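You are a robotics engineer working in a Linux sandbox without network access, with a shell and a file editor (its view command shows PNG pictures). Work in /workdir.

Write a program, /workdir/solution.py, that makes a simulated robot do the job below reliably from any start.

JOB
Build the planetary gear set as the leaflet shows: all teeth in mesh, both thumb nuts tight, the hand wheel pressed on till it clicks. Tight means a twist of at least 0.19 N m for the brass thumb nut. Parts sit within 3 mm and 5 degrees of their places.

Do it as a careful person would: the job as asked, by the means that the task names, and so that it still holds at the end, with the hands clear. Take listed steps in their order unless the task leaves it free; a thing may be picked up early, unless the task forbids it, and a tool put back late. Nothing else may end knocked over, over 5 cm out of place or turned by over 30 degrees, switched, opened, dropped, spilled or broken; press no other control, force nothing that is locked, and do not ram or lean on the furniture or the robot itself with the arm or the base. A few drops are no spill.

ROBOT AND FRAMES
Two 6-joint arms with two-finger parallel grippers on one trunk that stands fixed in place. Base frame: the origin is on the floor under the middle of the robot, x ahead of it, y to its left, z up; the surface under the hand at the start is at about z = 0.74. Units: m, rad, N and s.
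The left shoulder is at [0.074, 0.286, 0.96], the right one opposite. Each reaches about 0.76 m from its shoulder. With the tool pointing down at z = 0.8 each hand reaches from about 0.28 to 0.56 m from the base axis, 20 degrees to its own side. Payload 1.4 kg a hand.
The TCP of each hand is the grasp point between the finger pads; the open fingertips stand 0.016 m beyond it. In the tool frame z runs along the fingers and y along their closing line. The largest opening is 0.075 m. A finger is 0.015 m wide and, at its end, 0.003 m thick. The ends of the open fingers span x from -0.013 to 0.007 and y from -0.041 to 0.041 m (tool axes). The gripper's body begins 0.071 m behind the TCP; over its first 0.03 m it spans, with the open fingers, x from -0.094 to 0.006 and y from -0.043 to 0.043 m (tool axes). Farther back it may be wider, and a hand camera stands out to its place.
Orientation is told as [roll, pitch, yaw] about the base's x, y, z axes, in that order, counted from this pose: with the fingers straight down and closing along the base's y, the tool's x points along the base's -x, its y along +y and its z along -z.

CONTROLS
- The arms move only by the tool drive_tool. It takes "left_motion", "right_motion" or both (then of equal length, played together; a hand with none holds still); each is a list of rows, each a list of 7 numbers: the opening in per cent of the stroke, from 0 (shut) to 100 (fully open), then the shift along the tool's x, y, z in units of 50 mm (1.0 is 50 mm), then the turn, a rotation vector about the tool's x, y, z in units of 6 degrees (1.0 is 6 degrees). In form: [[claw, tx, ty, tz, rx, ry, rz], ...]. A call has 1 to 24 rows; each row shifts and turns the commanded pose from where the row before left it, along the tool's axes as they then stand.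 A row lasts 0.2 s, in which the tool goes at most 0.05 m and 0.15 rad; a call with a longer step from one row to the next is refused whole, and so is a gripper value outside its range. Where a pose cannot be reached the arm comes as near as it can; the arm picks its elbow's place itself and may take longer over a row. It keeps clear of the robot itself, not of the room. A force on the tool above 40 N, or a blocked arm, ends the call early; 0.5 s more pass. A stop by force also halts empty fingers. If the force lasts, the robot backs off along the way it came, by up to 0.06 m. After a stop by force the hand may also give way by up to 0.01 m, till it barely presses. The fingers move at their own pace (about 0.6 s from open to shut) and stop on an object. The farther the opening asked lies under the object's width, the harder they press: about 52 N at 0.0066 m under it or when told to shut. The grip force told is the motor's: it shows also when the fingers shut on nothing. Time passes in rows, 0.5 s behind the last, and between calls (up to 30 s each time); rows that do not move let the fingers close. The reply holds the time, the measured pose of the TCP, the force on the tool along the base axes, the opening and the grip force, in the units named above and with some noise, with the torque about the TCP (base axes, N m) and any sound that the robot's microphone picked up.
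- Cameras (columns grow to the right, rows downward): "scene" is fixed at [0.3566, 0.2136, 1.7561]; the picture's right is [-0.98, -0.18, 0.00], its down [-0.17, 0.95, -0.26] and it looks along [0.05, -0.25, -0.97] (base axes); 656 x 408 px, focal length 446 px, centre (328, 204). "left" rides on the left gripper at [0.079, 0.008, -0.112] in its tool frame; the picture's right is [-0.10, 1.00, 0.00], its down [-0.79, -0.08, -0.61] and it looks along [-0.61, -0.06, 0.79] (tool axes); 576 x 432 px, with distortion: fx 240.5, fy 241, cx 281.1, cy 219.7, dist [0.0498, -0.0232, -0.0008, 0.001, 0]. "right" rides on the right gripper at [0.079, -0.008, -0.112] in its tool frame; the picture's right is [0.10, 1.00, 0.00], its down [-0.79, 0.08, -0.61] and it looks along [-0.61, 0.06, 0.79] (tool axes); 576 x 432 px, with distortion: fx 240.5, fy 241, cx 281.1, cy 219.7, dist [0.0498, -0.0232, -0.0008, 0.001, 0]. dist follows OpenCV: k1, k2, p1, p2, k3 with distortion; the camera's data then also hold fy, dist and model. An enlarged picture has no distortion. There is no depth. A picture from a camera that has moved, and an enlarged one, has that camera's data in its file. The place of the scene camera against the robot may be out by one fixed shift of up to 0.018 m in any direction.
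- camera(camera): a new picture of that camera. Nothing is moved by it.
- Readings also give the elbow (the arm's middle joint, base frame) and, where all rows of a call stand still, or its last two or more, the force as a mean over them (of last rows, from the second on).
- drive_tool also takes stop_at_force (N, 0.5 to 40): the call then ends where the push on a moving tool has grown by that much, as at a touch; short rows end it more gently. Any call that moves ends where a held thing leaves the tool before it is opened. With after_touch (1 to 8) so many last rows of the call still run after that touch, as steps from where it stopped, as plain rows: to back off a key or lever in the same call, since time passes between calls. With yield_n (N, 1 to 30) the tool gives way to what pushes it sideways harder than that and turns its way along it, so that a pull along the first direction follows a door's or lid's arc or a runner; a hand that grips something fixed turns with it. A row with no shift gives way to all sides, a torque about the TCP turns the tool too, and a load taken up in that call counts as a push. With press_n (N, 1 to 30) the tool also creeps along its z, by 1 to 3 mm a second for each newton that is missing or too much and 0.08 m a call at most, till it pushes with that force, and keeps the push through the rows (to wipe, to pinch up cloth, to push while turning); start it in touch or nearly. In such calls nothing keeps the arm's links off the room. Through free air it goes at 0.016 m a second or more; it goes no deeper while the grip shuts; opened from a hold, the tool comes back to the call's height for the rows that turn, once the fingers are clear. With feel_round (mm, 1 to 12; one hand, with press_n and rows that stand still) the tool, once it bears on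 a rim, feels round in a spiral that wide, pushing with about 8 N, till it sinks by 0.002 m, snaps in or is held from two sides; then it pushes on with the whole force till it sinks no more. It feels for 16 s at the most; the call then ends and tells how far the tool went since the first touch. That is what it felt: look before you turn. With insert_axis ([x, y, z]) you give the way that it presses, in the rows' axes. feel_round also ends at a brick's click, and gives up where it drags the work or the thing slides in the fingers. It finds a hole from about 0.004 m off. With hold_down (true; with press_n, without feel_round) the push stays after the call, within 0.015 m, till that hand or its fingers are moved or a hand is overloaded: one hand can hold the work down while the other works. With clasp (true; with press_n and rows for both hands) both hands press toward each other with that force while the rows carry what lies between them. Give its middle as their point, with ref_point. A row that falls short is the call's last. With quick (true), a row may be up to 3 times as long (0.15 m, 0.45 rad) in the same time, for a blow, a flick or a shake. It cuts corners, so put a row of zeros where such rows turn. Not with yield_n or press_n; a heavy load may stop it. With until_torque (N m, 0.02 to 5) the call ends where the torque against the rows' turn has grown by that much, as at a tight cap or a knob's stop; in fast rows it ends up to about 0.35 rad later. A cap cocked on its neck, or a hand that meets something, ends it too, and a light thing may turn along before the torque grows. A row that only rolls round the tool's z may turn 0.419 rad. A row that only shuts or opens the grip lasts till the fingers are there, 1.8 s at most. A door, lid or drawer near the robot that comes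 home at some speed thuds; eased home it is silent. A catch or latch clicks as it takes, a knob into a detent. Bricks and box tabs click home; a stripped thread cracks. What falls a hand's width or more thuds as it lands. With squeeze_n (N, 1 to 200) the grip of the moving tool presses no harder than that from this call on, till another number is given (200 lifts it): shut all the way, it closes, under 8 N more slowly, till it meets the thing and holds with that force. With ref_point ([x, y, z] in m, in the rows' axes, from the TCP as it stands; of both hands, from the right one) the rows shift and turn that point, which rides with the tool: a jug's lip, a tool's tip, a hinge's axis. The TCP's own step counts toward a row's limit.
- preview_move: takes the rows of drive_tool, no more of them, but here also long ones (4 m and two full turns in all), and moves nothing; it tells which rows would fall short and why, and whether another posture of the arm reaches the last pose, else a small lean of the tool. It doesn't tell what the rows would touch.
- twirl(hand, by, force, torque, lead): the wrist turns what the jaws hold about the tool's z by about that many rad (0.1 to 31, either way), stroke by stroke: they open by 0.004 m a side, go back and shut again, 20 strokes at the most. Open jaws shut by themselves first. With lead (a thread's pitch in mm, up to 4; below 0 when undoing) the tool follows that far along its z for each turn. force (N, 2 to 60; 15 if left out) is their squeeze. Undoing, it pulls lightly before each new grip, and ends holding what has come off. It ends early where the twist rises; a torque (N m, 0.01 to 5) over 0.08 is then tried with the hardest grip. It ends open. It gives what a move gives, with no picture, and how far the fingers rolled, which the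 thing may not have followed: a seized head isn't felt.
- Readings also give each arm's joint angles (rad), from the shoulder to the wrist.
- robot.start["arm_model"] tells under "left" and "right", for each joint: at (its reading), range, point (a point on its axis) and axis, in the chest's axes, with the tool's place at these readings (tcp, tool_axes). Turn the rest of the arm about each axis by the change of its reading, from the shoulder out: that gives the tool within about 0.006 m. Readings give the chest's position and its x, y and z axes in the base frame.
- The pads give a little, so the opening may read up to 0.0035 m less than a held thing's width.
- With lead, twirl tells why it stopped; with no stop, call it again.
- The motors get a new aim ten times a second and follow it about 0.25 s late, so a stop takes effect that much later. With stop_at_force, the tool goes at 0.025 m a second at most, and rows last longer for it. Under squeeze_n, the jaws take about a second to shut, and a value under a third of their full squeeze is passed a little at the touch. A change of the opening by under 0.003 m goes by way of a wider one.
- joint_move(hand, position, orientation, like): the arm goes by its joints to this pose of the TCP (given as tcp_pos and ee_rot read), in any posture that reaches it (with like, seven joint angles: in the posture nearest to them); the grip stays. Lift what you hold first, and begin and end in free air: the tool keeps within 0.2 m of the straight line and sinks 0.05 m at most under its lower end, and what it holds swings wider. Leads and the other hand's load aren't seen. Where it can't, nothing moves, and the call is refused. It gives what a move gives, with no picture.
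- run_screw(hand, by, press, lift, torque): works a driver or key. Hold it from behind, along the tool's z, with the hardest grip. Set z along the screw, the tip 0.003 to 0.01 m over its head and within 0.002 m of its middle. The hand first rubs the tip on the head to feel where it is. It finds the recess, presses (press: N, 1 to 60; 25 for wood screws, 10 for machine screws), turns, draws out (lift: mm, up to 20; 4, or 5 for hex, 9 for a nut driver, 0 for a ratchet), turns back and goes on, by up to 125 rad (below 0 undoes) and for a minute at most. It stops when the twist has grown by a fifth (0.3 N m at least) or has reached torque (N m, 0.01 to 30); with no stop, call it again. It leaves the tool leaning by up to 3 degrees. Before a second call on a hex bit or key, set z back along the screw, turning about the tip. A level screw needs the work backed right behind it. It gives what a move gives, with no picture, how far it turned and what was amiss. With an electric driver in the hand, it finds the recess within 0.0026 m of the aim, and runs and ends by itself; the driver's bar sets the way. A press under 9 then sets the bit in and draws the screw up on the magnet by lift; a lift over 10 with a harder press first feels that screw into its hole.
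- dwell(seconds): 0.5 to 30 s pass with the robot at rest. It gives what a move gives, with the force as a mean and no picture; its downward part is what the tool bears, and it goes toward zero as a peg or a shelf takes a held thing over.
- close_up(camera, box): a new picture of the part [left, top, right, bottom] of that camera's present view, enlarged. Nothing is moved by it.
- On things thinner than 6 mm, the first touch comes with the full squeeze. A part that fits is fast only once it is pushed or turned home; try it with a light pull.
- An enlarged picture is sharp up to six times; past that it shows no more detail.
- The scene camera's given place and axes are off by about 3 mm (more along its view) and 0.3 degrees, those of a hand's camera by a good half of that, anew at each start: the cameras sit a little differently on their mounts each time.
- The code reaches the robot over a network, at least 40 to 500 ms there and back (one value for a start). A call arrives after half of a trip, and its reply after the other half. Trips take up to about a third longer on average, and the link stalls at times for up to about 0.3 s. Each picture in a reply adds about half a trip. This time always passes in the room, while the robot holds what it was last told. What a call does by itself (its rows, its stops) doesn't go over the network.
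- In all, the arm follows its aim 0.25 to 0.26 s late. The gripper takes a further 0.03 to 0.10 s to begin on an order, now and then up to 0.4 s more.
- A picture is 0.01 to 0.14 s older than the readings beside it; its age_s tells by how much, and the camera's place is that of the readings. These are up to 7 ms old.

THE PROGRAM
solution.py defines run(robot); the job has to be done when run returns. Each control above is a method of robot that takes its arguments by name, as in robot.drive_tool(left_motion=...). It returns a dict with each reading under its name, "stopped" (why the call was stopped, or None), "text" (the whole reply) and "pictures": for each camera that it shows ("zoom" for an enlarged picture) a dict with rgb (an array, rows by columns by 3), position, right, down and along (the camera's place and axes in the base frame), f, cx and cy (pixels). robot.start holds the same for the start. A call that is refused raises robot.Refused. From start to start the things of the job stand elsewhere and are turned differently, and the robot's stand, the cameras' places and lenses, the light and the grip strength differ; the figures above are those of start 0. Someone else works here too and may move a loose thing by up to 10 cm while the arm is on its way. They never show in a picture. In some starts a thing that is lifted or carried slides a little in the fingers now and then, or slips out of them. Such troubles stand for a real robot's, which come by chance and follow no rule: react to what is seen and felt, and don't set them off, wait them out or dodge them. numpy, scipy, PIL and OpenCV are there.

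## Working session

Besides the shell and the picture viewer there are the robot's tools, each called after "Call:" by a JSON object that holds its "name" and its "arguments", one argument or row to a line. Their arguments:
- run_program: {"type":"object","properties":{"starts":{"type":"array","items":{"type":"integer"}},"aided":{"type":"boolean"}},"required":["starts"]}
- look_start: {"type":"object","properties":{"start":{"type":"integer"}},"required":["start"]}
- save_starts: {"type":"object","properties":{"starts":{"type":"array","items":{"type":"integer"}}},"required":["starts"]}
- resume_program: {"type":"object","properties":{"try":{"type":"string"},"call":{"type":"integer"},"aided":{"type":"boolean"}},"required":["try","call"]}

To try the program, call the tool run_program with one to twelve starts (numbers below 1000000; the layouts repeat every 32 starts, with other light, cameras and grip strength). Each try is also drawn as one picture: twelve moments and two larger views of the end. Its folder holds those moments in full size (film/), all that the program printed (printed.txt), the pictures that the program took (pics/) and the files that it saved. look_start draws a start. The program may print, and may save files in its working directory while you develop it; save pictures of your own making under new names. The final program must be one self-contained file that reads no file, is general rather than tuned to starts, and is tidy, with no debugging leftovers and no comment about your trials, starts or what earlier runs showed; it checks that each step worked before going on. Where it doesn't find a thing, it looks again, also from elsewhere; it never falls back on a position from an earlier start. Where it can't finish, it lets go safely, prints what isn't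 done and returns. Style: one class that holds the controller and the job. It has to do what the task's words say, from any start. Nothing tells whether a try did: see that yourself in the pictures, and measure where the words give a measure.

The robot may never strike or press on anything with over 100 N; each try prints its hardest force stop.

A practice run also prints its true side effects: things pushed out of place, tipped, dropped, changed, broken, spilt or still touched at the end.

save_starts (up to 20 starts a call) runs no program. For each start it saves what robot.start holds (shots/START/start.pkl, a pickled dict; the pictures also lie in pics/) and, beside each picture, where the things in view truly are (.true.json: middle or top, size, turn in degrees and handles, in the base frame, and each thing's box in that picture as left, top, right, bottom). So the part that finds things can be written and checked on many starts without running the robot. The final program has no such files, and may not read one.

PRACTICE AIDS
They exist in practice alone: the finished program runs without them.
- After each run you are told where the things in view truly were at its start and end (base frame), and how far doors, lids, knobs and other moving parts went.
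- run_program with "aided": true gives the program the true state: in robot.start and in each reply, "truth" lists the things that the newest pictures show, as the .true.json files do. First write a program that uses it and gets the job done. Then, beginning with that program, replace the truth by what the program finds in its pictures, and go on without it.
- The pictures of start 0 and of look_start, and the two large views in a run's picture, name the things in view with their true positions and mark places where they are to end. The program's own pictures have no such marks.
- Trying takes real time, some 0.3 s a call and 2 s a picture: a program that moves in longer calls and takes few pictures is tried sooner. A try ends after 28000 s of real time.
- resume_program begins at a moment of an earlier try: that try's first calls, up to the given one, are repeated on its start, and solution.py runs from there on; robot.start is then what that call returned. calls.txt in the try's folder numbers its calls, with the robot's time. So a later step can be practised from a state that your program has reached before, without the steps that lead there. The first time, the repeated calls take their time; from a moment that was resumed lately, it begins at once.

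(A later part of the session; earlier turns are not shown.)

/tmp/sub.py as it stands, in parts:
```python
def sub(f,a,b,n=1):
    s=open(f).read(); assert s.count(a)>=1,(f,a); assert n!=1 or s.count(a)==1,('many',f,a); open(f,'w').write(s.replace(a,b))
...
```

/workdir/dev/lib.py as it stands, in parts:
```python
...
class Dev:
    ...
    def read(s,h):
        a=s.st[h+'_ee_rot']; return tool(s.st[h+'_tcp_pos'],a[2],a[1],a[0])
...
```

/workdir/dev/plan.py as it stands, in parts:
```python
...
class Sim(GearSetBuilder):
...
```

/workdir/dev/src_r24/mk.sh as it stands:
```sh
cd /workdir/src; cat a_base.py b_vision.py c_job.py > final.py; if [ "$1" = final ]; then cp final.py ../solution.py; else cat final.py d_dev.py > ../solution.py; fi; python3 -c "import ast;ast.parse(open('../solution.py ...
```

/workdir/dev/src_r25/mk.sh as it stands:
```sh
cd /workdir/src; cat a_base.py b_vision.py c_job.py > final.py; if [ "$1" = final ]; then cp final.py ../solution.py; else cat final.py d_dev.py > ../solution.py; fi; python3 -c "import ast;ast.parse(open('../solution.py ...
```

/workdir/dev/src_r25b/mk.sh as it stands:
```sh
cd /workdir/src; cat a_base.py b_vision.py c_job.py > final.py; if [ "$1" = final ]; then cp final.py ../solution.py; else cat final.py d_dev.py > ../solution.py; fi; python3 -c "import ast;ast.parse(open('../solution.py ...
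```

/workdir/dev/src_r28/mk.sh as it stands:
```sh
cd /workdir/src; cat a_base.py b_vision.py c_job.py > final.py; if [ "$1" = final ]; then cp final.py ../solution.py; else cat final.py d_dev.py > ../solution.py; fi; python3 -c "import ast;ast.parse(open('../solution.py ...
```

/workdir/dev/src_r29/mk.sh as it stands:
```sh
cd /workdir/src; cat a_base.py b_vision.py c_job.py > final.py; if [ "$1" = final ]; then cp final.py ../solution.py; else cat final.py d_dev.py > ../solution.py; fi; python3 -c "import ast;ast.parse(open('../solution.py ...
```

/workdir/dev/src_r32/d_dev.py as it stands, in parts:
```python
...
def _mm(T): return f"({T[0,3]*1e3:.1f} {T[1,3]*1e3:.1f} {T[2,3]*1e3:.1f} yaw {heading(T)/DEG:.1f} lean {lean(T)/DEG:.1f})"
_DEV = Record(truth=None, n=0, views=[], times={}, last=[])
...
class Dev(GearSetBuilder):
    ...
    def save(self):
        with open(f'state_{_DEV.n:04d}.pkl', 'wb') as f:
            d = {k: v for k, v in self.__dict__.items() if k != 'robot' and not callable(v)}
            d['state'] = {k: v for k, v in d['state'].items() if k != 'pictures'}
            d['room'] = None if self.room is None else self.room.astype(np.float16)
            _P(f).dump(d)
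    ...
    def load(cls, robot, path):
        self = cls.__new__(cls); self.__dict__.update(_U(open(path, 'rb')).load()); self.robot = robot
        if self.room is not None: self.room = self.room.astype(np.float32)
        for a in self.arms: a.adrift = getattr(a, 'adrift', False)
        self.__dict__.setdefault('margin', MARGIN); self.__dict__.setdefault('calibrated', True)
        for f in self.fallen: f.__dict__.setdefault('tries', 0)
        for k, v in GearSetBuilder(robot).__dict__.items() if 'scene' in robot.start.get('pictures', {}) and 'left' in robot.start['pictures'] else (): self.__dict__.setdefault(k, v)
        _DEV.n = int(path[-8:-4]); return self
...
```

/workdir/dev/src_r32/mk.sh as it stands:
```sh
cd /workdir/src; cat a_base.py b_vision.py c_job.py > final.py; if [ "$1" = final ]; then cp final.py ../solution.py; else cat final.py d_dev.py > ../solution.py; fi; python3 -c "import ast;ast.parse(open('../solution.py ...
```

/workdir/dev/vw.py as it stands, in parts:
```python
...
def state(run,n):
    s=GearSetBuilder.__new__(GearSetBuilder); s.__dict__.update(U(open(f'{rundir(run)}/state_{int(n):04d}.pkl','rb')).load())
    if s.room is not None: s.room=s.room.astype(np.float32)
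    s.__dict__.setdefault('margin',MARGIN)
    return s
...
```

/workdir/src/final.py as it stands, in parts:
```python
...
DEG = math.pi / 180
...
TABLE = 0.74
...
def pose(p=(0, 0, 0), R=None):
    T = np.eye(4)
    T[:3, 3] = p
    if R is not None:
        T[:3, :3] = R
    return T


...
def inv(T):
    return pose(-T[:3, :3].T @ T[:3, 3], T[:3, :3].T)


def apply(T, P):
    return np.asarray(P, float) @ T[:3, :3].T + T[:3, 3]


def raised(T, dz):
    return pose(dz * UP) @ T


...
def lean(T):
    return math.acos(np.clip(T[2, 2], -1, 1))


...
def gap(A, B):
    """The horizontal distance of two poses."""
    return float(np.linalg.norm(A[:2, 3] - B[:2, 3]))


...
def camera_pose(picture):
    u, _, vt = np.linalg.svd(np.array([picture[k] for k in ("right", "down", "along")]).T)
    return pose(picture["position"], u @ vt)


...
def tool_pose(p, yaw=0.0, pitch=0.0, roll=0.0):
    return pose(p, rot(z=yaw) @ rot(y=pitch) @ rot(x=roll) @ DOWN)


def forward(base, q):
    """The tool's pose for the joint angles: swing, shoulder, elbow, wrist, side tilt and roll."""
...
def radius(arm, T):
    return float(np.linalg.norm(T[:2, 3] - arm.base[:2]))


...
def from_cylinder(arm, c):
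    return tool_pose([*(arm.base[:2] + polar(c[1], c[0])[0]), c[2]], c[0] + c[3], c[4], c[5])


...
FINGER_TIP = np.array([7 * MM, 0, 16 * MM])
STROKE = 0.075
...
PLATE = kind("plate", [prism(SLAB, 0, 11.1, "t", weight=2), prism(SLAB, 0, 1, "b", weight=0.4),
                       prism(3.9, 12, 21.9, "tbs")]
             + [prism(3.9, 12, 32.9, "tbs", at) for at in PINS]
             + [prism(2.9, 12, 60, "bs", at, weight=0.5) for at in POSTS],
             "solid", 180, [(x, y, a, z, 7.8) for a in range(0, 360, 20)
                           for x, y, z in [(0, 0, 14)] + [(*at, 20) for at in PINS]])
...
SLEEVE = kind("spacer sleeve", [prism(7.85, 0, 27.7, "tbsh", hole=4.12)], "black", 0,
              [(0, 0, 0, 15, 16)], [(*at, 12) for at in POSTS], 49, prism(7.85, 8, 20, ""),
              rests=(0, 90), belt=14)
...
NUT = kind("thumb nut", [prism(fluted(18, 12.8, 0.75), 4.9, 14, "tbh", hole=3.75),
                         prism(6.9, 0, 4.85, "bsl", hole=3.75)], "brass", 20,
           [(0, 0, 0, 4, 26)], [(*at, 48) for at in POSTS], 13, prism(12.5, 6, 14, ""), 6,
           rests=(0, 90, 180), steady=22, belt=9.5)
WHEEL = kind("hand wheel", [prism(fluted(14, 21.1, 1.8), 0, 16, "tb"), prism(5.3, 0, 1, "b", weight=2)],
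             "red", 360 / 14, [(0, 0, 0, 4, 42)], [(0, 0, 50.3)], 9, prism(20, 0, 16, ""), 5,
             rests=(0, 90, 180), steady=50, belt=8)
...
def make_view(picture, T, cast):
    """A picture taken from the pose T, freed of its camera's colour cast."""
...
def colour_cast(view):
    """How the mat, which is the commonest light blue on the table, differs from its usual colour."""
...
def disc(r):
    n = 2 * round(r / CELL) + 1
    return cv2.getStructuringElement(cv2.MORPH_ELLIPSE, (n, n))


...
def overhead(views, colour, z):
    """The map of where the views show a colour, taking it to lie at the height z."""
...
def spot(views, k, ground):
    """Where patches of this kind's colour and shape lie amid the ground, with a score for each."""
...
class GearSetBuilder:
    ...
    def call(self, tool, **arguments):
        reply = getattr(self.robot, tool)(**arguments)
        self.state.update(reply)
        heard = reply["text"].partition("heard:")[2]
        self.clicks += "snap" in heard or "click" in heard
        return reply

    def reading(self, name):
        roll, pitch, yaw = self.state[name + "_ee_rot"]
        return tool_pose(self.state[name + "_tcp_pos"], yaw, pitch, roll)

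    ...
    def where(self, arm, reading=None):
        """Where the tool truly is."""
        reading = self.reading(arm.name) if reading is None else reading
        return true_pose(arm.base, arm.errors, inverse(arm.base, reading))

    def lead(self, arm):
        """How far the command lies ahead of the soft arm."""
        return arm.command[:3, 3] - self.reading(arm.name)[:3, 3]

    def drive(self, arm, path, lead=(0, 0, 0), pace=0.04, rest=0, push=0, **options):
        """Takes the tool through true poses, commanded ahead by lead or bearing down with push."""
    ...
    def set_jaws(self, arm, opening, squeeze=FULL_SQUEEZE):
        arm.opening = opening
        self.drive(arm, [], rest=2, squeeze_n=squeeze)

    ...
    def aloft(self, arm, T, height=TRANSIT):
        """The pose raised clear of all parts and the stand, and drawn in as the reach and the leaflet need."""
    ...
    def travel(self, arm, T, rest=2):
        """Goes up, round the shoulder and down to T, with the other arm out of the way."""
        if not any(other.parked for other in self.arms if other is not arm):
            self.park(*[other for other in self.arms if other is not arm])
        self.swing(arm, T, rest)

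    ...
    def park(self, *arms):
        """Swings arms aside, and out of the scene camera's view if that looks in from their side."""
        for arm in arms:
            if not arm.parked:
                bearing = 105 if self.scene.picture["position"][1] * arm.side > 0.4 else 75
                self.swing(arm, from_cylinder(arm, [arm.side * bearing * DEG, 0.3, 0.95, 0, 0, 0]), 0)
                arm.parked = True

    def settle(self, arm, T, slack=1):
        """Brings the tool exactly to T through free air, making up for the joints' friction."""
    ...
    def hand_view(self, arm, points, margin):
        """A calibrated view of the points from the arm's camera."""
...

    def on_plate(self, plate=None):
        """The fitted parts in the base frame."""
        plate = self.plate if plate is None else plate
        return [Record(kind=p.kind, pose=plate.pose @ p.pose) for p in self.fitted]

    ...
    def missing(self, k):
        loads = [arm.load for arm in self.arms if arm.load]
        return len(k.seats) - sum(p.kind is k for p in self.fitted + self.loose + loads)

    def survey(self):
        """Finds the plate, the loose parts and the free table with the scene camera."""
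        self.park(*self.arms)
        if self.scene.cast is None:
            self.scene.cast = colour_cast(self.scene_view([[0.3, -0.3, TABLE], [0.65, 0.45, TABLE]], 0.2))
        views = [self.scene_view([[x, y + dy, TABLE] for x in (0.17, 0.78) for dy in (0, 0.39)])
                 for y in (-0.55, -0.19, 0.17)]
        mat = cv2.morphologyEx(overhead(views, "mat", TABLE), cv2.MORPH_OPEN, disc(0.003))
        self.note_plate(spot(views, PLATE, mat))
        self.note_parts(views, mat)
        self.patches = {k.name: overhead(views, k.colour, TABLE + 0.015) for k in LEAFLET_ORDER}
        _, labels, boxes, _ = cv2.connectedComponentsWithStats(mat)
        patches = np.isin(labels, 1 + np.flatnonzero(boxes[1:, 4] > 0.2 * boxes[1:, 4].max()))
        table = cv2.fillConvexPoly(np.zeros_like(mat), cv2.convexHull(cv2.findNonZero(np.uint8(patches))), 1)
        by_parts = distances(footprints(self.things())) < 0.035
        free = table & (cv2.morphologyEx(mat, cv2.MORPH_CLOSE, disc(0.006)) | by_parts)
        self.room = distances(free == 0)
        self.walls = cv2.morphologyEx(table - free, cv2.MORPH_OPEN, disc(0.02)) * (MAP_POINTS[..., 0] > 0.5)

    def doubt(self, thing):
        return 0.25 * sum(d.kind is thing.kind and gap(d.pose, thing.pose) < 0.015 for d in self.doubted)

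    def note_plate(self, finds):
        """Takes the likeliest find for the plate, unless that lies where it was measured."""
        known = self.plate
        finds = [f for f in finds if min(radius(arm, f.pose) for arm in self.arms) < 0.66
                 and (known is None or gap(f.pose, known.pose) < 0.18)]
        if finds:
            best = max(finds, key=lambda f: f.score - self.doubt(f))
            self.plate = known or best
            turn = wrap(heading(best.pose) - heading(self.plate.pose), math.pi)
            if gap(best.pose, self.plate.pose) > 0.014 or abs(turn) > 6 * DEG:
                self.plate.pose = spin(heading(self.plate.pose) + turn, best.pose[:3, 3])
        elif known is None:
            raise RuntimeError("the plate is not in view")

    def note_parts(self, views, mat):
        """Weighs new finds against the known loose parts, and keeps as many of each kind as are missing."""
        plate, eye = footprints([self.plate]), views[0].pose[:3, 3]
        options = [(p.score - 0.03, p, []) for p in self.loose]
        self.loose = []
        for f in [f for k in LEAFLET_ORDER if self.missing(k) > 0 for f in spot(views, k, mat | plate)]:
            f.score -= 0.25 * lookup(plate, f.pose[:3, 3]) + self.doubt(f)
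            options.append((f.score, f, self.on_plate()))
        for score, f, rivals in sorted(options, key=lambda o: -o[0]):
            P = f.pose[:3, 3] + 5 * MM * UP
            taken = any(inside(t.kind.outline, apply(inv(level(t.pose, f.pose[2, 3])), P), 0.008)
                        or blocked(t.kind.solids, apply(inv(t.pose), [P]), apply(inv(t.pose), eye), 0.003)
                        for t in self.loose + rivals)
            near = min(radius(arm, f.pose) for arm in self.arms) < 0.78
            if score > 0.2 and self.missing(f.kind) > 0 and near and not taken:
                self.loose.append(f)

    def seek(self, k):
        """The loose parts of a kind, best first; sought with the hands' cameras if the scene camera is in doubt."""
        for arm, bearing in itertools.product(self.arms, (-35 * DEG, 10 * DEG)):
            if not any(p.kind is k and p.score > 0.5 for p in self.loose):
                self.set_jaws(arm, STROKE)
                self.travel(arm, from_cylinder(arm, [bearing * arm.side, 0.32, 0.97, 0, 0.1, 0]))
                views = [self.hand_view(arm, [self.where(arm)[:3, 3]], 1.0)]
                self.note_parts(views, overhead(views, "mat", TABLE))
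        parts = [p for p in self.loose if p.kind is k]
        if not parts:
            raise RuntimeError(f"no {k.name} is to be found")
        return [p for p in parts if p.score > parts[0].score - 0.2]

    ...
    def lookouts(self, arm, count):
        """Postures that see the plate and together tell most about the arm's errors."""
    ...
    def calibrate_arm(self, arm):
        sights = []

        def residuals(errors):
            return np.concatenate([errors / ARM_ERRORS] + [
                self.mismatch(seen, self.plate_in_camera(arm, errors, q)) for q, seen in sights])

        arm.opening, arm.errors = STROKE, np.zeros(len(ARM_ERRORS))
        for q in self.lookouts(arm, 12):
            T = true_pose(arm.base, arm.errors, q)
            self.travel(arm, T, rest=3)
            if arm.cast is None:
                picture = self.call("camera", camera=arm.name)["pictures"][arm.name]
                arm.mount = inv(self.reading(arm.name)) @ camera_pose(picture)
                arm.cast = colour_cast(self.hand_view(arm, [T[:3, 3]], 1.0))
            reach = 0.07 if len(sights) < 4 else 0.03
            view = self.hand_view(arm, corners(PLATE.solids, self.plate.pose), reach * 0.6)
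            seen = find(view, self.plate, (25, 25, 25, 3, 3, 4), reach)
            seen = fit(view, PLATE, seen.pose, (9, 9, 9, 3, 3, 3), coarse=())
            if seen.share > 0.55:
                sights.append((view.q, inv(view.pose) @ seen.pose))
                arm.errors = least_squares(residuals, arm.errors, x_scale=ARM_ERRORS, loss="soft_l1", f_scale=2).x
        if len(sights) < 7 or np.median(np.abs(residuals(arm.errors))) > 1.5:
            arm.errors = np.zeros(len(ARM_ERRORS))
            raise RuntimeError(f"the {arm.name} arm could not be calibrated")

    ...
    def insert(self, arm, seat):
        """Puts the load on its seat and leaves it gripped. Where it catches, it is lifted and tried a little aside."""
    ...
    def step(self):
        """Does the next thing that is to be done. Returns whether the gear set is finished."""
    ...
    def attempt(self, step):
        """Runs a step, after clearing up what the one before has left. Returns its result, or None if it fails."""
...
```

```bash
cd /workdir; cat dev/surv.py | head -40; cat dev/scn.py | head -30; python3 - <<'EOF'
import pickle,numpy as np
st=pickle.load(open('/workdir/shots/20/start.pkl','rb')); np.set_printoptions(precision=4,suppress=True)
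m=st['arm_model']['right']
print(m if not isinstance(m,dict) else '\n'.join(f'{k}: {v}' for k,v in m.items()))
EOF
```

```text
"""Replays the surveys of runs and compares the finds with the truth."""
import sys,re; sys.path.insert(0,'/workdir/dev')
from vw import *
import vw
def surveys(run,every=1):
    d=rundir(run); TR=[json.loads(l) for l in open(d+'/truth.txt')]; F=sorted(glob.glob(d+'/pics/*.json'),key=lambda f:int(f.split('/')[-1].split('_')[0])); F=[f for f in F if not f.endswith('true.json') and not f.split('/')[-1].startswith('000')]
    assert len(F)==len(TR),(len(F),len(TR))
    at={t[0]:i for i,t in enumerate(TR)}; st=None; k=0
    for l in open(d+'/log.txt'):
        if l.startswith('STATE'): st=int(l.split()[1])
        m=re.match(r'\[(\d+)-(\d+)\] survey',l)
        if m and st:
            k+=1
            if k%every: continue
            s=state(run,st); n=int(m[2]); views=[]; things={}
            for c in (n-2,n-1,n):
                f=F[at[c]]; j=json.load(open(f)); rgb=cv2.imread(f[:-4]+'png')[...,::-1].copy()
                v=make_view({**j,'rgb':rgb},raised(camera_pose(j),s.scene.lift),s.scene.cast); v.rgb=rgb; views.append(v)
                t=TR[at[c]][2]
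                for x in (t if isinstance(t,list) else t['things']): things[(x['name'],tuple(x['centre']))]=x
            yield n,s,views,list(things.values())
def score(run,every=3):
    out=[]
    for n,s,views,T in surveys(run,every):
        mat=cv2.morphologyEx(overhead(views,"mat",TABLE),cv2.MORPH_OPEN,disc(0.003)); plate=footprints([s.plate])
        P=[t for t in T if t['name']=='gear plate']
        if not P: continue
        off=np.array(P[0]['centre'][:2])-s.plate.pose[:2,3]
        for k in [PLATE]+LEAFLET_ORDER:
            true=[np.array(t['centre'][:2])-off for t in T if k.name in t['name'] and (k is PLATE or t['centre'][2]<0.74+k.height/2+0.005)]
            if not true: continue
            fs=spot(views,k,mat if k is PLATE else mat|plate); used=set()
            for p in true:
                d=[np.linalg.norm(f.pose[:2,3]-p) for f in fs]
                if d and min(d)<0.035: i=int(np.argmin(d)); used.add(i); out.append((run,n,k.name,'hit',fs[i].score,d[i]*1e3))
                else: out.append((run,n,k.name,'miss',0,0))
            for i,f in enumerate(fs):
                if i not in used and not lookup(plate,f.pose[:3,3]) and not any(np.linalg.norm(f.pose[:2,3]+off-t['centre'][:2])<0.02 for t in T) and min(radius(a,f.pose) for a in s.arms)<0.78: out.append((run,n,k.name,'false',f.score,0))
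    return out
def report(R):
"""scn.py RUN:START NTH : the masks of a survey"""
import sys; sys.path.insert(0,'/workdir/dev')
from surv import *
for i,(n,s,views,T) in enumerate(surveys(sys.argv[1])):
    if i==int(sys.argv[2]): break
print(n,'cast',s.scene.cast.round(2).tolist())
ims=[v.rgb[...,::-1] for v in views]+[cv2.cvtColor(np.uint8(colour_mask(v,'mat')*127+128),cv2.COLOR_GRAY2BGR) for v in views]
mont(ims,'/workdir/pics/m.png',3,0.7,['']*6)
for t in T:
    uv=[(v,pixel(v,t['centre'])) for v in views]; uv=[(v,u) for v,u in uv if (u>0).all() and (u<v.size).all()]
    if uv: v,u=uv[0]; r,g,b=v.log[int(u[1])+(25 if 'plate' in t['name'] else 0),int(u[0])]; print(t['name'],'b-r %.2f g-r %.2f light %.2f'%(b-r,g-r,g-MAT_COLOUR[1]))
at: [-0.54908, 0.0946, 0.0, 1.8209, 1.22191, 1.58057, -0.5496]
range: [[-2.58309, 3.01942], [-1.53589, 2.05949], [0.0, 0.0], [0.03491, 3.05433], [-1.53589, 1.53589], [0.03491, 3.10669], [-2.05949, 2.05949]]
point: [[0.06, -0.3, -0.0409], [0.0771, -0.3104, 0.0], [0.0771, -0.3104, 0.0], [0.0983, -0.3234, 0.2628], [0.3123, -0.4543, 0.2365], [0.3463, -0.4751, 0.1627], [0.3125, -0.4549, 0.1272]]
axis: [[0.0, 0.0, 1.0], [0.5219, 0.853, 0.0], [0.0, 0.0, 0.0], [0.5219, 0.853, 0.0], [0.5219, 0.853, 0.0], [-0.853, 0.5219, -0.0042], [-0.0015, -0.0106, -0.9999]]
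slides: [False, False, False, False, False, False, False]
tcp: [0.2683, -0.4563, -0.0037]
tool_axes: [[-1.0, -0.0006, 0.0015], [-0.0006, 0.9999, -0.0106], [-0.0015, -0.0106, -0.9999]]
```

```bash
cd /workdir; cat > /tmp/p.py <<'EOF'
import sys; sys.path.insert(0,'/workdir/dev')
from vw import *
for d in sorted(glob.glob('/workdir/runs/03[23]_start*'))+sorted(glob.glob('/workdir/runs/025_start*')):
    F=sorted([f for f in glob.glob(d+'/pics/*_zoom.json')],key=lambda f:int(f.split('/')[-1].split('_')[0]))[:4]
    def V(f,cast):
        j=json.load(open(f)); rgb=cv2.imread(f[:-4]+'png')[...,::-1].copy(); return make_view({**j,'rgb':rgb},camera_pose(j),cast)
    cast=colour_cast(V(F[0],0)); views=[V(f,cast) for f in F[1:]]
    mat=cv2.morphologyEx(overhead(views,"mat",TABLE),cv2.MORPH_OPEN,disc(0.003))
    print(d[-12:],[(round(f.score,2),*(f.pose[:2,3]*1e3).round().astype(int).tolist(),round(min(math.hypot(f.pose[0,3]-0.06,f.pose[1,3]-s*0.3) for s in(1,-1)),2)) for f in spot(views,PLATE,mat)])
EOF
python3 /tmp/p.py
```

```text
032_start130 [(0.9, 486, -14, 0.51), (0.5, 855, -238, 0.8), (0.45, 811, 79, 0.78)]
032_start132 [(0.91, 583, 26, 0.59), (0.67, 856, -115, 0.82), (0.49, 845, 219, 0.79)]
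032_start161 [(0.92, 403, 116, 0.39), (0.48, 744, 228, 0.69)]
032_start163 [(0.92, 583, -28, 0.59), (0.53, 853, 107, 0.82)]
032_start166 [(0.91, 546, 46, 0.55), (0.52, 835, 374, 0.78)]
032_start172 [(0.92, 541, 44, 0.54), (0.54, 853, 119, 0.81)]
032_start175 [(0.93, 604, -10, 0.62), (0.59, 852, 62, 0.83), (0.58, 856, -232, 0.8)]
032_start194 [(0.91, 490, 8, 0.52), (0.58, 851, -216, 0.8)]
032_start196 [(0.92, 583, -22, 0.59), (0.69, 856, 116, 0.82)]
032_start226 [(0.91, 481, -4, 0.51), (0.54, 855, -230, 0.8)]
032_start229 [(0.91, 577, -64, 0.57), (0.5, 853, -88, 0.82)]
/032_start39 [(0.89, 454, 17, 0.49), (0.56, 745, 146, 0.7)]
/033_start16 [(0.91, 451, -34, 0.47)]
/033_start17 [(0.92, 541, -124, 0.51), (0.54, 852, -62, 0.83), (0.47, 848, -358, 0.79)]
/033_start18 [(0.92, 679, -64, 0.66)]
/033_start19 [(0.92, 478, -28, 0.5)]
/033_start20 [(0.9, 535, 65, 0.53), (0.56, 851, -93, 0.82), (0.54, 848, 174, 0.8)]
/033_start21 [(0.93, 481, -28, 0.5), (0.5, 793, -223, 0.74)]
/033_start22 [(0.9, 487, -25, 0.51), (0.45, 812, 174, 0.76)]
/033_start23 [(0.9, 490, 89, 0.48)]
/033_start24 [(0.92, 457, 128, 0.43), (0.45, 851, -77, 0.82)]
/033_start25 [(0.92, 511, 8, 0.54), (0.58, 763, 185, 0.71), (0.54, 772, -79, 0.75)]
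/033_start26 [(0.92, 559, -58, 0.55)]
/033_start27 [(0.91, 583, -97, 0.56), (0.48, 796, 146, 0.75)]
/025_start14 [(0.92, 475, 92, 0.46), (0.48, 854, -68, 0.83)]
/025_start15 [(0.91, 595, -22, 0.6), (0.67, 856, 47, 0.84)]
/025_start32 [(0.93, 490, -76, 0.49), (0.58, 856, -13, 0.85), (0.58, 856, -292, 0.8)]
/025_start36 [(0.9, 565, -10, 0.58), (0.47, 820, 117, 0.78)]
/025_start39 [(0.89, 454, 17, 0.49), (0.56, 745, 146, 0.7)]
/025_start41 [(0.92, 616, -31, 0.62), (0.61, 727, -295, 0.67)]
/025_start42 [(0.93, 535, 26, 0.55), (0.6, 850, 98, 0.82), (0.56, 856, -175, 0.81)]
/025_start45 [(0.93, 586, -16, 0.6), (0.64, 856, 155, 0.81), (0.61, 856, -115, 0.82)]
s/025_start6 [(0.91, 541, 26, 0.55), (0.53, 838, 368, 0.78), (0.51, 780, -8, 0.78)]
/025_start66 [(0.89, 481, -13, 0.51), (0.56, 772, 30, 0.76), (0.52, 856, -250, 0.8)]
/025_start69 [(0.91, 568, -43, 0.57), (0.46, 842, -100, 0.81), (0.46, 700, -453, 0.66), (0.45, 760, 211, 0.71)]
/025_start75 [(0.93, 514, -70, 0.51), (0.46, 817, 102, 0.78)]
```

```bash
cd /workdir; python3 dev/plan.py 18 | cut -c1-600; cat > /tmp/l.py <<'EOF'
import sys; sys.path.insert(0,'/workdir/dev')
from plan import *
for s in (18,9,0,20):
    d=Sim(s)
    for a in d.arms:
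        try:
            Q=d.lookouts(a,12); print(s,a.name,len(Q),'r',[int(radius(a,forward(a.base,q))*1e3) for q in Q],'roll',[round(float(q[5]),1) for q in Q])
        except RuntimeError as e: print(s,a.name,e)
EOF
python3 /tmp/l.py
```

```text
18 ok t=1116 pics=224 cpu=17 (420.0 -0.0 740.0 yaw 89.0 lean 0.0) (spacer:l20/5) (bridge:r0/0) DRAGplate[-104.   36.]:r50 DRAGplate[-104.   36.]:r30 DRAGplate[-55. -11.]:l0 sun:l0/0 planet:r0/3 planet:r0/3 planet:r0/4 planet:r20/8 ring:l0/1 spacer:l0/3 spacer:l20/7 bridge:r0/1 thumb:r0/0 tighten:(1, 0)/3.1 (thumb:r40/8) thumb:r20/4 tighten:(0, 0)/3.1 hand:r0/1
18 left 12 r [490, 486, 425, 550, 412, 543, 514, 504, 427, 570, 374, 443] roll [0.0, -1.7, -1.6, -1.5, -0.3, -0.3, 0.1, 0.6, 0.6, 0.7, 0.9, 1.8]
18 right 12 r [438, 433, 414, 570, 557, 323, 368, 360, 572, 430, 515, 383] roll [-0.1, -1.6, -1.5, -1.5, -0.8, -0.7, -0.6, 0.4, 0.8, 1.4, 1.6, 1.7]
9 left 12 r [373, 374, 414, 493, 560, 339, 412, 483, 379, 374, 577, 443] roll [0.1, -1.8, -1.5, -1.2, -0.9, -0.8, -0.3, 0.3, 0.5, 0.9, 1.1, 1.8]
9 right 12 r [417, 533, 570, 418, 346, 329, 360, 360, 442, 514, 439, 400] roll [-0.1, -1.6, -1.5, -1.4, -0.5, -0.4, -0.0, 0.4, 0.6, 1.1, 1.3, 1.6]
0 left 12 r [417, 312, 295, 337, 530, 569, 400, 412, 285, 287, 513, 483] roll [-0.1, -1.8, -1.8, -1.6, -1.6, -1.2, -0.7, -0.3, 0.3, 0.7, 0.8, 1.5]
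0 right 12 r [325, 366, 521, 501, 288, 311, 312, 357, 422, 381, 515, 315] roll [-0.3, -1.7, -1.6, -1.2, -0.1, 0.3, 0.5, 1.0, 1.1, 1.3, 1.6, 1.6]
20 left 12 r [373, 359, 414, 481, 545, 333, 419, 290, 288, 379, 480, 423] roll [0.3, -1.9, -1.5, -1.5, -1.4, -0.5, -0.5, -0.3, 0.5, 0.5, 1.1, 1.7]
20 right 12 r [464, 521, 422, 520, 306, 373, 360, 442, 425, 296, 494, 405] roll [-0.2, -1.6, -1.2, -1.2, -0.6, 0.1, 0.4, 0.6, 0.8, 1.4, 1.8, 1.9]
```

```bash
cd /workdir; cat > /tmp/e.py <<'EOF'
exec(open('dev/sub.py').read())
sub(C,'''        finds = [f for f in finds if min(radius(arm, f.pose) for arm in self.arms) < 0.66
                 and (known is None or gap(f.pose, known.pose) < 0.18)]
        if finds:
''','''        finds = [f for f in finds if self.nearby(f) and (known is None or gap(f.pose, known.pose) < 0.18)]
        if finds:
''')
sub(C,'''        elif known is None:
            raise RuntimeError("the plate is not in view")
''','')
sub(C,'''    def doubt(self, thing):
''','''    def nearby(self, thing):
        return min(radius(arm, thing.pose) for arm in self.arms) < 0.78

    def doubt(self, thing):
''')
sub(C,'''            near = min(radius(arm, f.pose) for arm in self.arms) < 0.78
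            if score > 0.2 and self.missing(f.kind) > 0 and near and not taken:
''','''            if score > 0.2 and self.missing(f.kind) > 0 and self.nearby(f) and not taken:
''')
sub(C,'''        self.note_plate(spot(views, PLATE, mat))
        self.note_parts(views, mat)
''','''        self.note_plate(views, mat)
        if self.plate is None:
            self.look_round(self.note_plate, lambda: self.plate)
            self.park(*self.arms)
        if self.plate is None:
            raise RuntimeError("the plate is not to be found")
        self.note_parts(views, mat)
''')
sub(C,'''    def note_plate(self, finds):
''','''    def note_plate(self, views, mat):
''')
sub(C,'''        finds = [f for f in finds if self.nearby(f) and (known is None or gap(f.pose, known.pose) < 0.18)]
''','''        finds = [f for f in spot(views, PLATE, mat)
                 if self.nearby(f) and (known is None or gap(f.pose, known.pose) < 0.18)]
''')
sub(C,'''    def seek(self, k):
        """The loose parts of a kind, best first; sought with the hands' cameras if the scene camera is in doubt."""
        for arm, bearing in itertools.product(self.arms, (-35 * DEG, 10 * DEG)):
            if not any(p.kind is k and p.score > 0.5 for p in self.loose):
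                self.set_jaws(arm, STROKE)
                self.travel(arm, from_cylinder(arm, [bearing * arm.side, 0.32, 0.97, 0, 0.1, 0]))
                views = [self.hand_view(arm, [self.where(arm)[:3, 3]], 1.0)]
                self.note_parts(views, overhead(views, "mat", TABLE))
''','''    def look_round(self, note, found):
        """Takes note of what the hands' cameras show from several places, till a thing is found."""
        for arm, bearing in itertools.product(self.arms, (-35 * DEG, 10 * DEG)):
            if not found():
                self.set_jaws(arm, STROKE)
                self.travel(arm, from_cylinder(arm, [bearing * arm.side, 0.36, 0.97, 0, -0.2, 0]))
                self.tune_camera(arm)
                views = [self.hand_view(arm, [self.where(arm)[:3, 3]], 1.0)]
                note(views, overhead(views, "mat", TABLE))

    def seek(self, k):
        """The loose parts of a kind, best first; sought with the hands' cameras if the scene camera is in doubt."""
        self.look_round(self.note_parts, lambda: any(p.kind is k and p.score > 0.5 for p in self.loose))
''')
sub(C,'''            if arm.cast is None:
                picture = self.call("camera", camera=arm.name)["pictures"][arm.name]
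                arm.mount = inv(self.reading(arm.name)) @ camera_pose(picture)
                arm.cast = colour_cast(self.hand_view(arm, [T[:3, 3]], 1.0))
''','''            self.tune_camera(arm)
''')
sub(C,'''    def on_plate(self, plate=None):
''','''    def tune_camera(self, arm):
        """Notes the mount and the colour cast of a hand's camera when it first looks at the table."""
        if arm.cast is None:
            picture = self.call("camera", camera=arm.name)["pictures"][arm.name]
            arm.mount = inv(self.reading(arm.name)) @ camera_pose(picture)
            arm.cast = colour_cast(self.hand_view(arm, [self.where(arm)[:3, 3]], 1.0))

    def on_plate(self, plate=None):
''')
EOF
python3 /tmp/e.py
cat > src/cfg.py <<'EOF'
STATE=None
def main(d):
    d.step(); d.save(); print('STATE',_DEV.n)
    if d.plate.pose[0,3]>0.65:
        for i in range(12):
            d.save(); print('STATE',_DEV.n,'t',d.state['clock'])
            d.attempt(d.step)
            if len(d.fitted)>=2 or d.troubles>3: break
        d.save(); print('STATE',_DEV.n); return
    arm=d.arms[0]
    for tilt in (50,55,60,66):
        p=np.array([0.72,0.3+0.17,TABLE]) if tilt>52 else np.array([0.68,0.47,TABLE])
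        T=tool_pose([0,0,0],yaw=math.atan2(0.17,0.66),pitch=-tilt*DEG); T=pose(p-apply(T,FINGER_TIP))@T
        arm.opening=0.04
        d.travel(arm,d.aloft(arm,T))
        h0=max(0.012,-(apply(T,arm.body)[:,2].min()-TABLE)+0.008)
        d.drive(arm,[raised(T,h0+0.01)],pace=0.01); d.settle(arm,raised(T,h0)); lead=d.lead(arm)
        for h in np.arange(h0,h0-0.027,-0.002):
            d.drive(arm,[raised(T,h)],lead,pace=0.003,rest=1); W=d.where(arm)
            print(f"TILT {tilt} aim {h*1e3:.0f} tip {(apply(W,FINGER_TIP)[2]-TABLE)*1e3:.1f} cam {(apply(W,arm.mount[:3,3])[2]-TABLE)*1e3:.1f} cube {(apply(W,arm.body)[:,2].min()-TABLE)*1e3:.1f} tilt {180-lean(W)/DEG:.1f} F {d.state['left_contact_force']} M {d.state['left_moment']}")
        d.drive(arm,[d.aloft(arm,T)],pace=0.01)
    d.look_round(lambda v,m: print('LOOK',[(round(f.score,2),_mm(f.pose)) for f in spot(v,PLATE,m)],[(k.name,round(f.score,2),_mm(f.pose)[:12]) for k in (NUT,WHEEL,SLEEVE) for f in spot(v,k,m)]),lambda: False)
    d.park(*d.arms)
EOF
sh src/mk.sh
```

```text
(no output)
```

Call:
{"name": "run_program", "arguments": {
  "starts": [18,20],
  "aided": true
}}

```text
start 18: the program ran to its end; ended at 403 s after 260 calls; force stops 0; side effects: none; picture: runs/035_start18/film.png
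truly, at the start (base frame, m): gear plate middle [0.683, -0.061, 0.77], turned 89.0 degrees; sun gear middle [0.414, 0.271, 0.764], turned -47.0 degrees; planet gear middle [0.608, -0.318, 0.752], turned 51.0 degrees; planet gear middle [0.522, -0.281, 0.752], turned -73.0 degrees; planet gear middle [0.492, -0.35, 0.752], turned -98.0 degrees; planet gear middle [0.368, -0.24, 0.752], turned -5.0 degrees; ring gear middle [0.584, 0.229, 0.751], turned 47.0 degrees; spacer sleeve middle [0.373, 0.175, 0.754], turned 22.0 degrees; spacer sleeve middle [0.547, 0.054, 0.754], turned -161.0 degrees; gear bridge middle [0.412, 0.016, 0.744], turned 107.0 degrees; brass thumb nut middle [0.681, -0.301, 0.747], turned -79.0 degrees; brass thumb nut middle [0.44, -0.139, 0.747], turned -57.0 degrees; hand wheel middle [0.521, -0.167, 0.748], turned -131.0 degrees
truly, at the end (base frame, m): gear plate middle [0.429, 0.0, 0.77], turned 80.0 degrees; sun gear middle [0.429, 0.0, 0.776], turned -130.0 degrees; planet gear middle [0.608, -0.318, 0.752], turned 51.0 degrees; planet gear middle [0.522, -0.281, 0.752], turned -73.0 degrees; planet gear middle [0.492, -0.35, 0.752], turned -98.0 degrees; planet gear middle [0.399, -0.02, 0.764], turned 35.0 degrees; ring gear middle [0.584, 0.229, 0.751], turned 47.0 degrees; spacer sleeve middle [0.373, 0.175, 0.754], turned 22.0 degrees; spacer sleeve middle [0.487, 0.18, 0.754], turned -146.0 degrees; gear bridge middle [0.446, -0.2, 0.744], turned -22.0 degrees; brass thumb nut middle [0.681, -0.301, 0.747], turned -79.0 degrees; brass thumb nut middle [0.44, -0.139, 0.747], turned -57.0 degrees; hand wheel middle [0.521, -0.167, 0.748], turned -131.0 degrees
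fitted 2 troubles 0 MB 212 TIMES {'drive_tool': [166.0, 300.0, 402.0], 'close_up': [92.0, 88.0, 0.0], 'camera': [2.0, 2.0, 0.0]} cpu 55 wall 442 02:54:13

start 20: the program ran to its end; ended at 272 s after 164 calls; force stops 0; side effects: none; picture: runs/035_start20/film.png
truly, at the start (base frame, m): gear plate middle [0.533, 0.072, 0.77], turned -73.0 degrees; sun gear middle [0.412, 0.35, 0.764], turned 151.0 degrees; planet gear middle [0.395, -0.132, 0.752], turned -46.0 degrees; planet gear middle [0.568, -0.223, 0.752], turned -100.0 degrees; planet gear middle [0.333, 0.13, 0.752], turned -10.0 degrees; planet gear middle [0.459, -0.203, 0.752], turned -68.0 degrees; ring gear middle [0.575, 0.351, 0.751], turned 131.0 degrees; spacer sleeve middle [0.451, 0.262, 0.754], turned -103.0 degrees; spacer sleeve middle [0.513, 0.219, 0.754], turned 103.0 degrees; gear bridge middle [0.397, 0.017, 0.744], turned -91.0 degrees; brass thumb nut middle [0.708, -0.033, 0.747], turned -129.0 degrees; brass thumb nut middle [0.618, -0.081, 0.747], turned 70.0 degrees; hand wheel middle [0.674, -0.167, 0.748], turned 112.0 degrees
truly, at the end (base frame, m): gear plate middle [0.533, 0.072, 0.77], turned -73.0 degrees; sun gear middle [0.412, 0.35, 0.764], turned 151.0 degrees; planet gear middle [0.395, -0.132, 0.752], turned -46.0 degrees; planet gear middle [0.568, -0.223, 0.752], turned -100.0 degrees; planet gear middle [0.333, 0.13, 0.752], turned -10.0 degrees; planet gear middle [0.459, -0.203, 0.752], turned -68.0 degrees; ring gear middle [0.575, 0.351, 0.751], turned 131.0 degrees; spacer sleeve middle [0.451, 0.262, 0.754], turned -103.0 degrees; spacer sleeve middle [0.513, 0.219, 0.754], turned 103.0 degrees; gear bridge middle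 [0.397, 0.017, 0.744], turned -91.0 degrees; brass thumb nut middle [0.708, -0.033, 0.747], turned -129.0 degrees; brass thumb nut middle [0.618, -0.081, 0.747], turned 70.0 degrees; hand wheel middle [0.674, -0.167, 0.748], turned 112.0 degrees
fitted 0 troubles 0 MB 195 TIMES {'drive_tool': [122.0, 185.0, 272.0], 'close_up': [40.0, 42.0, 0.0], 'camera': [2.0, 3.0, 0.0]} cpu 24 wall 253 02:54:13
```

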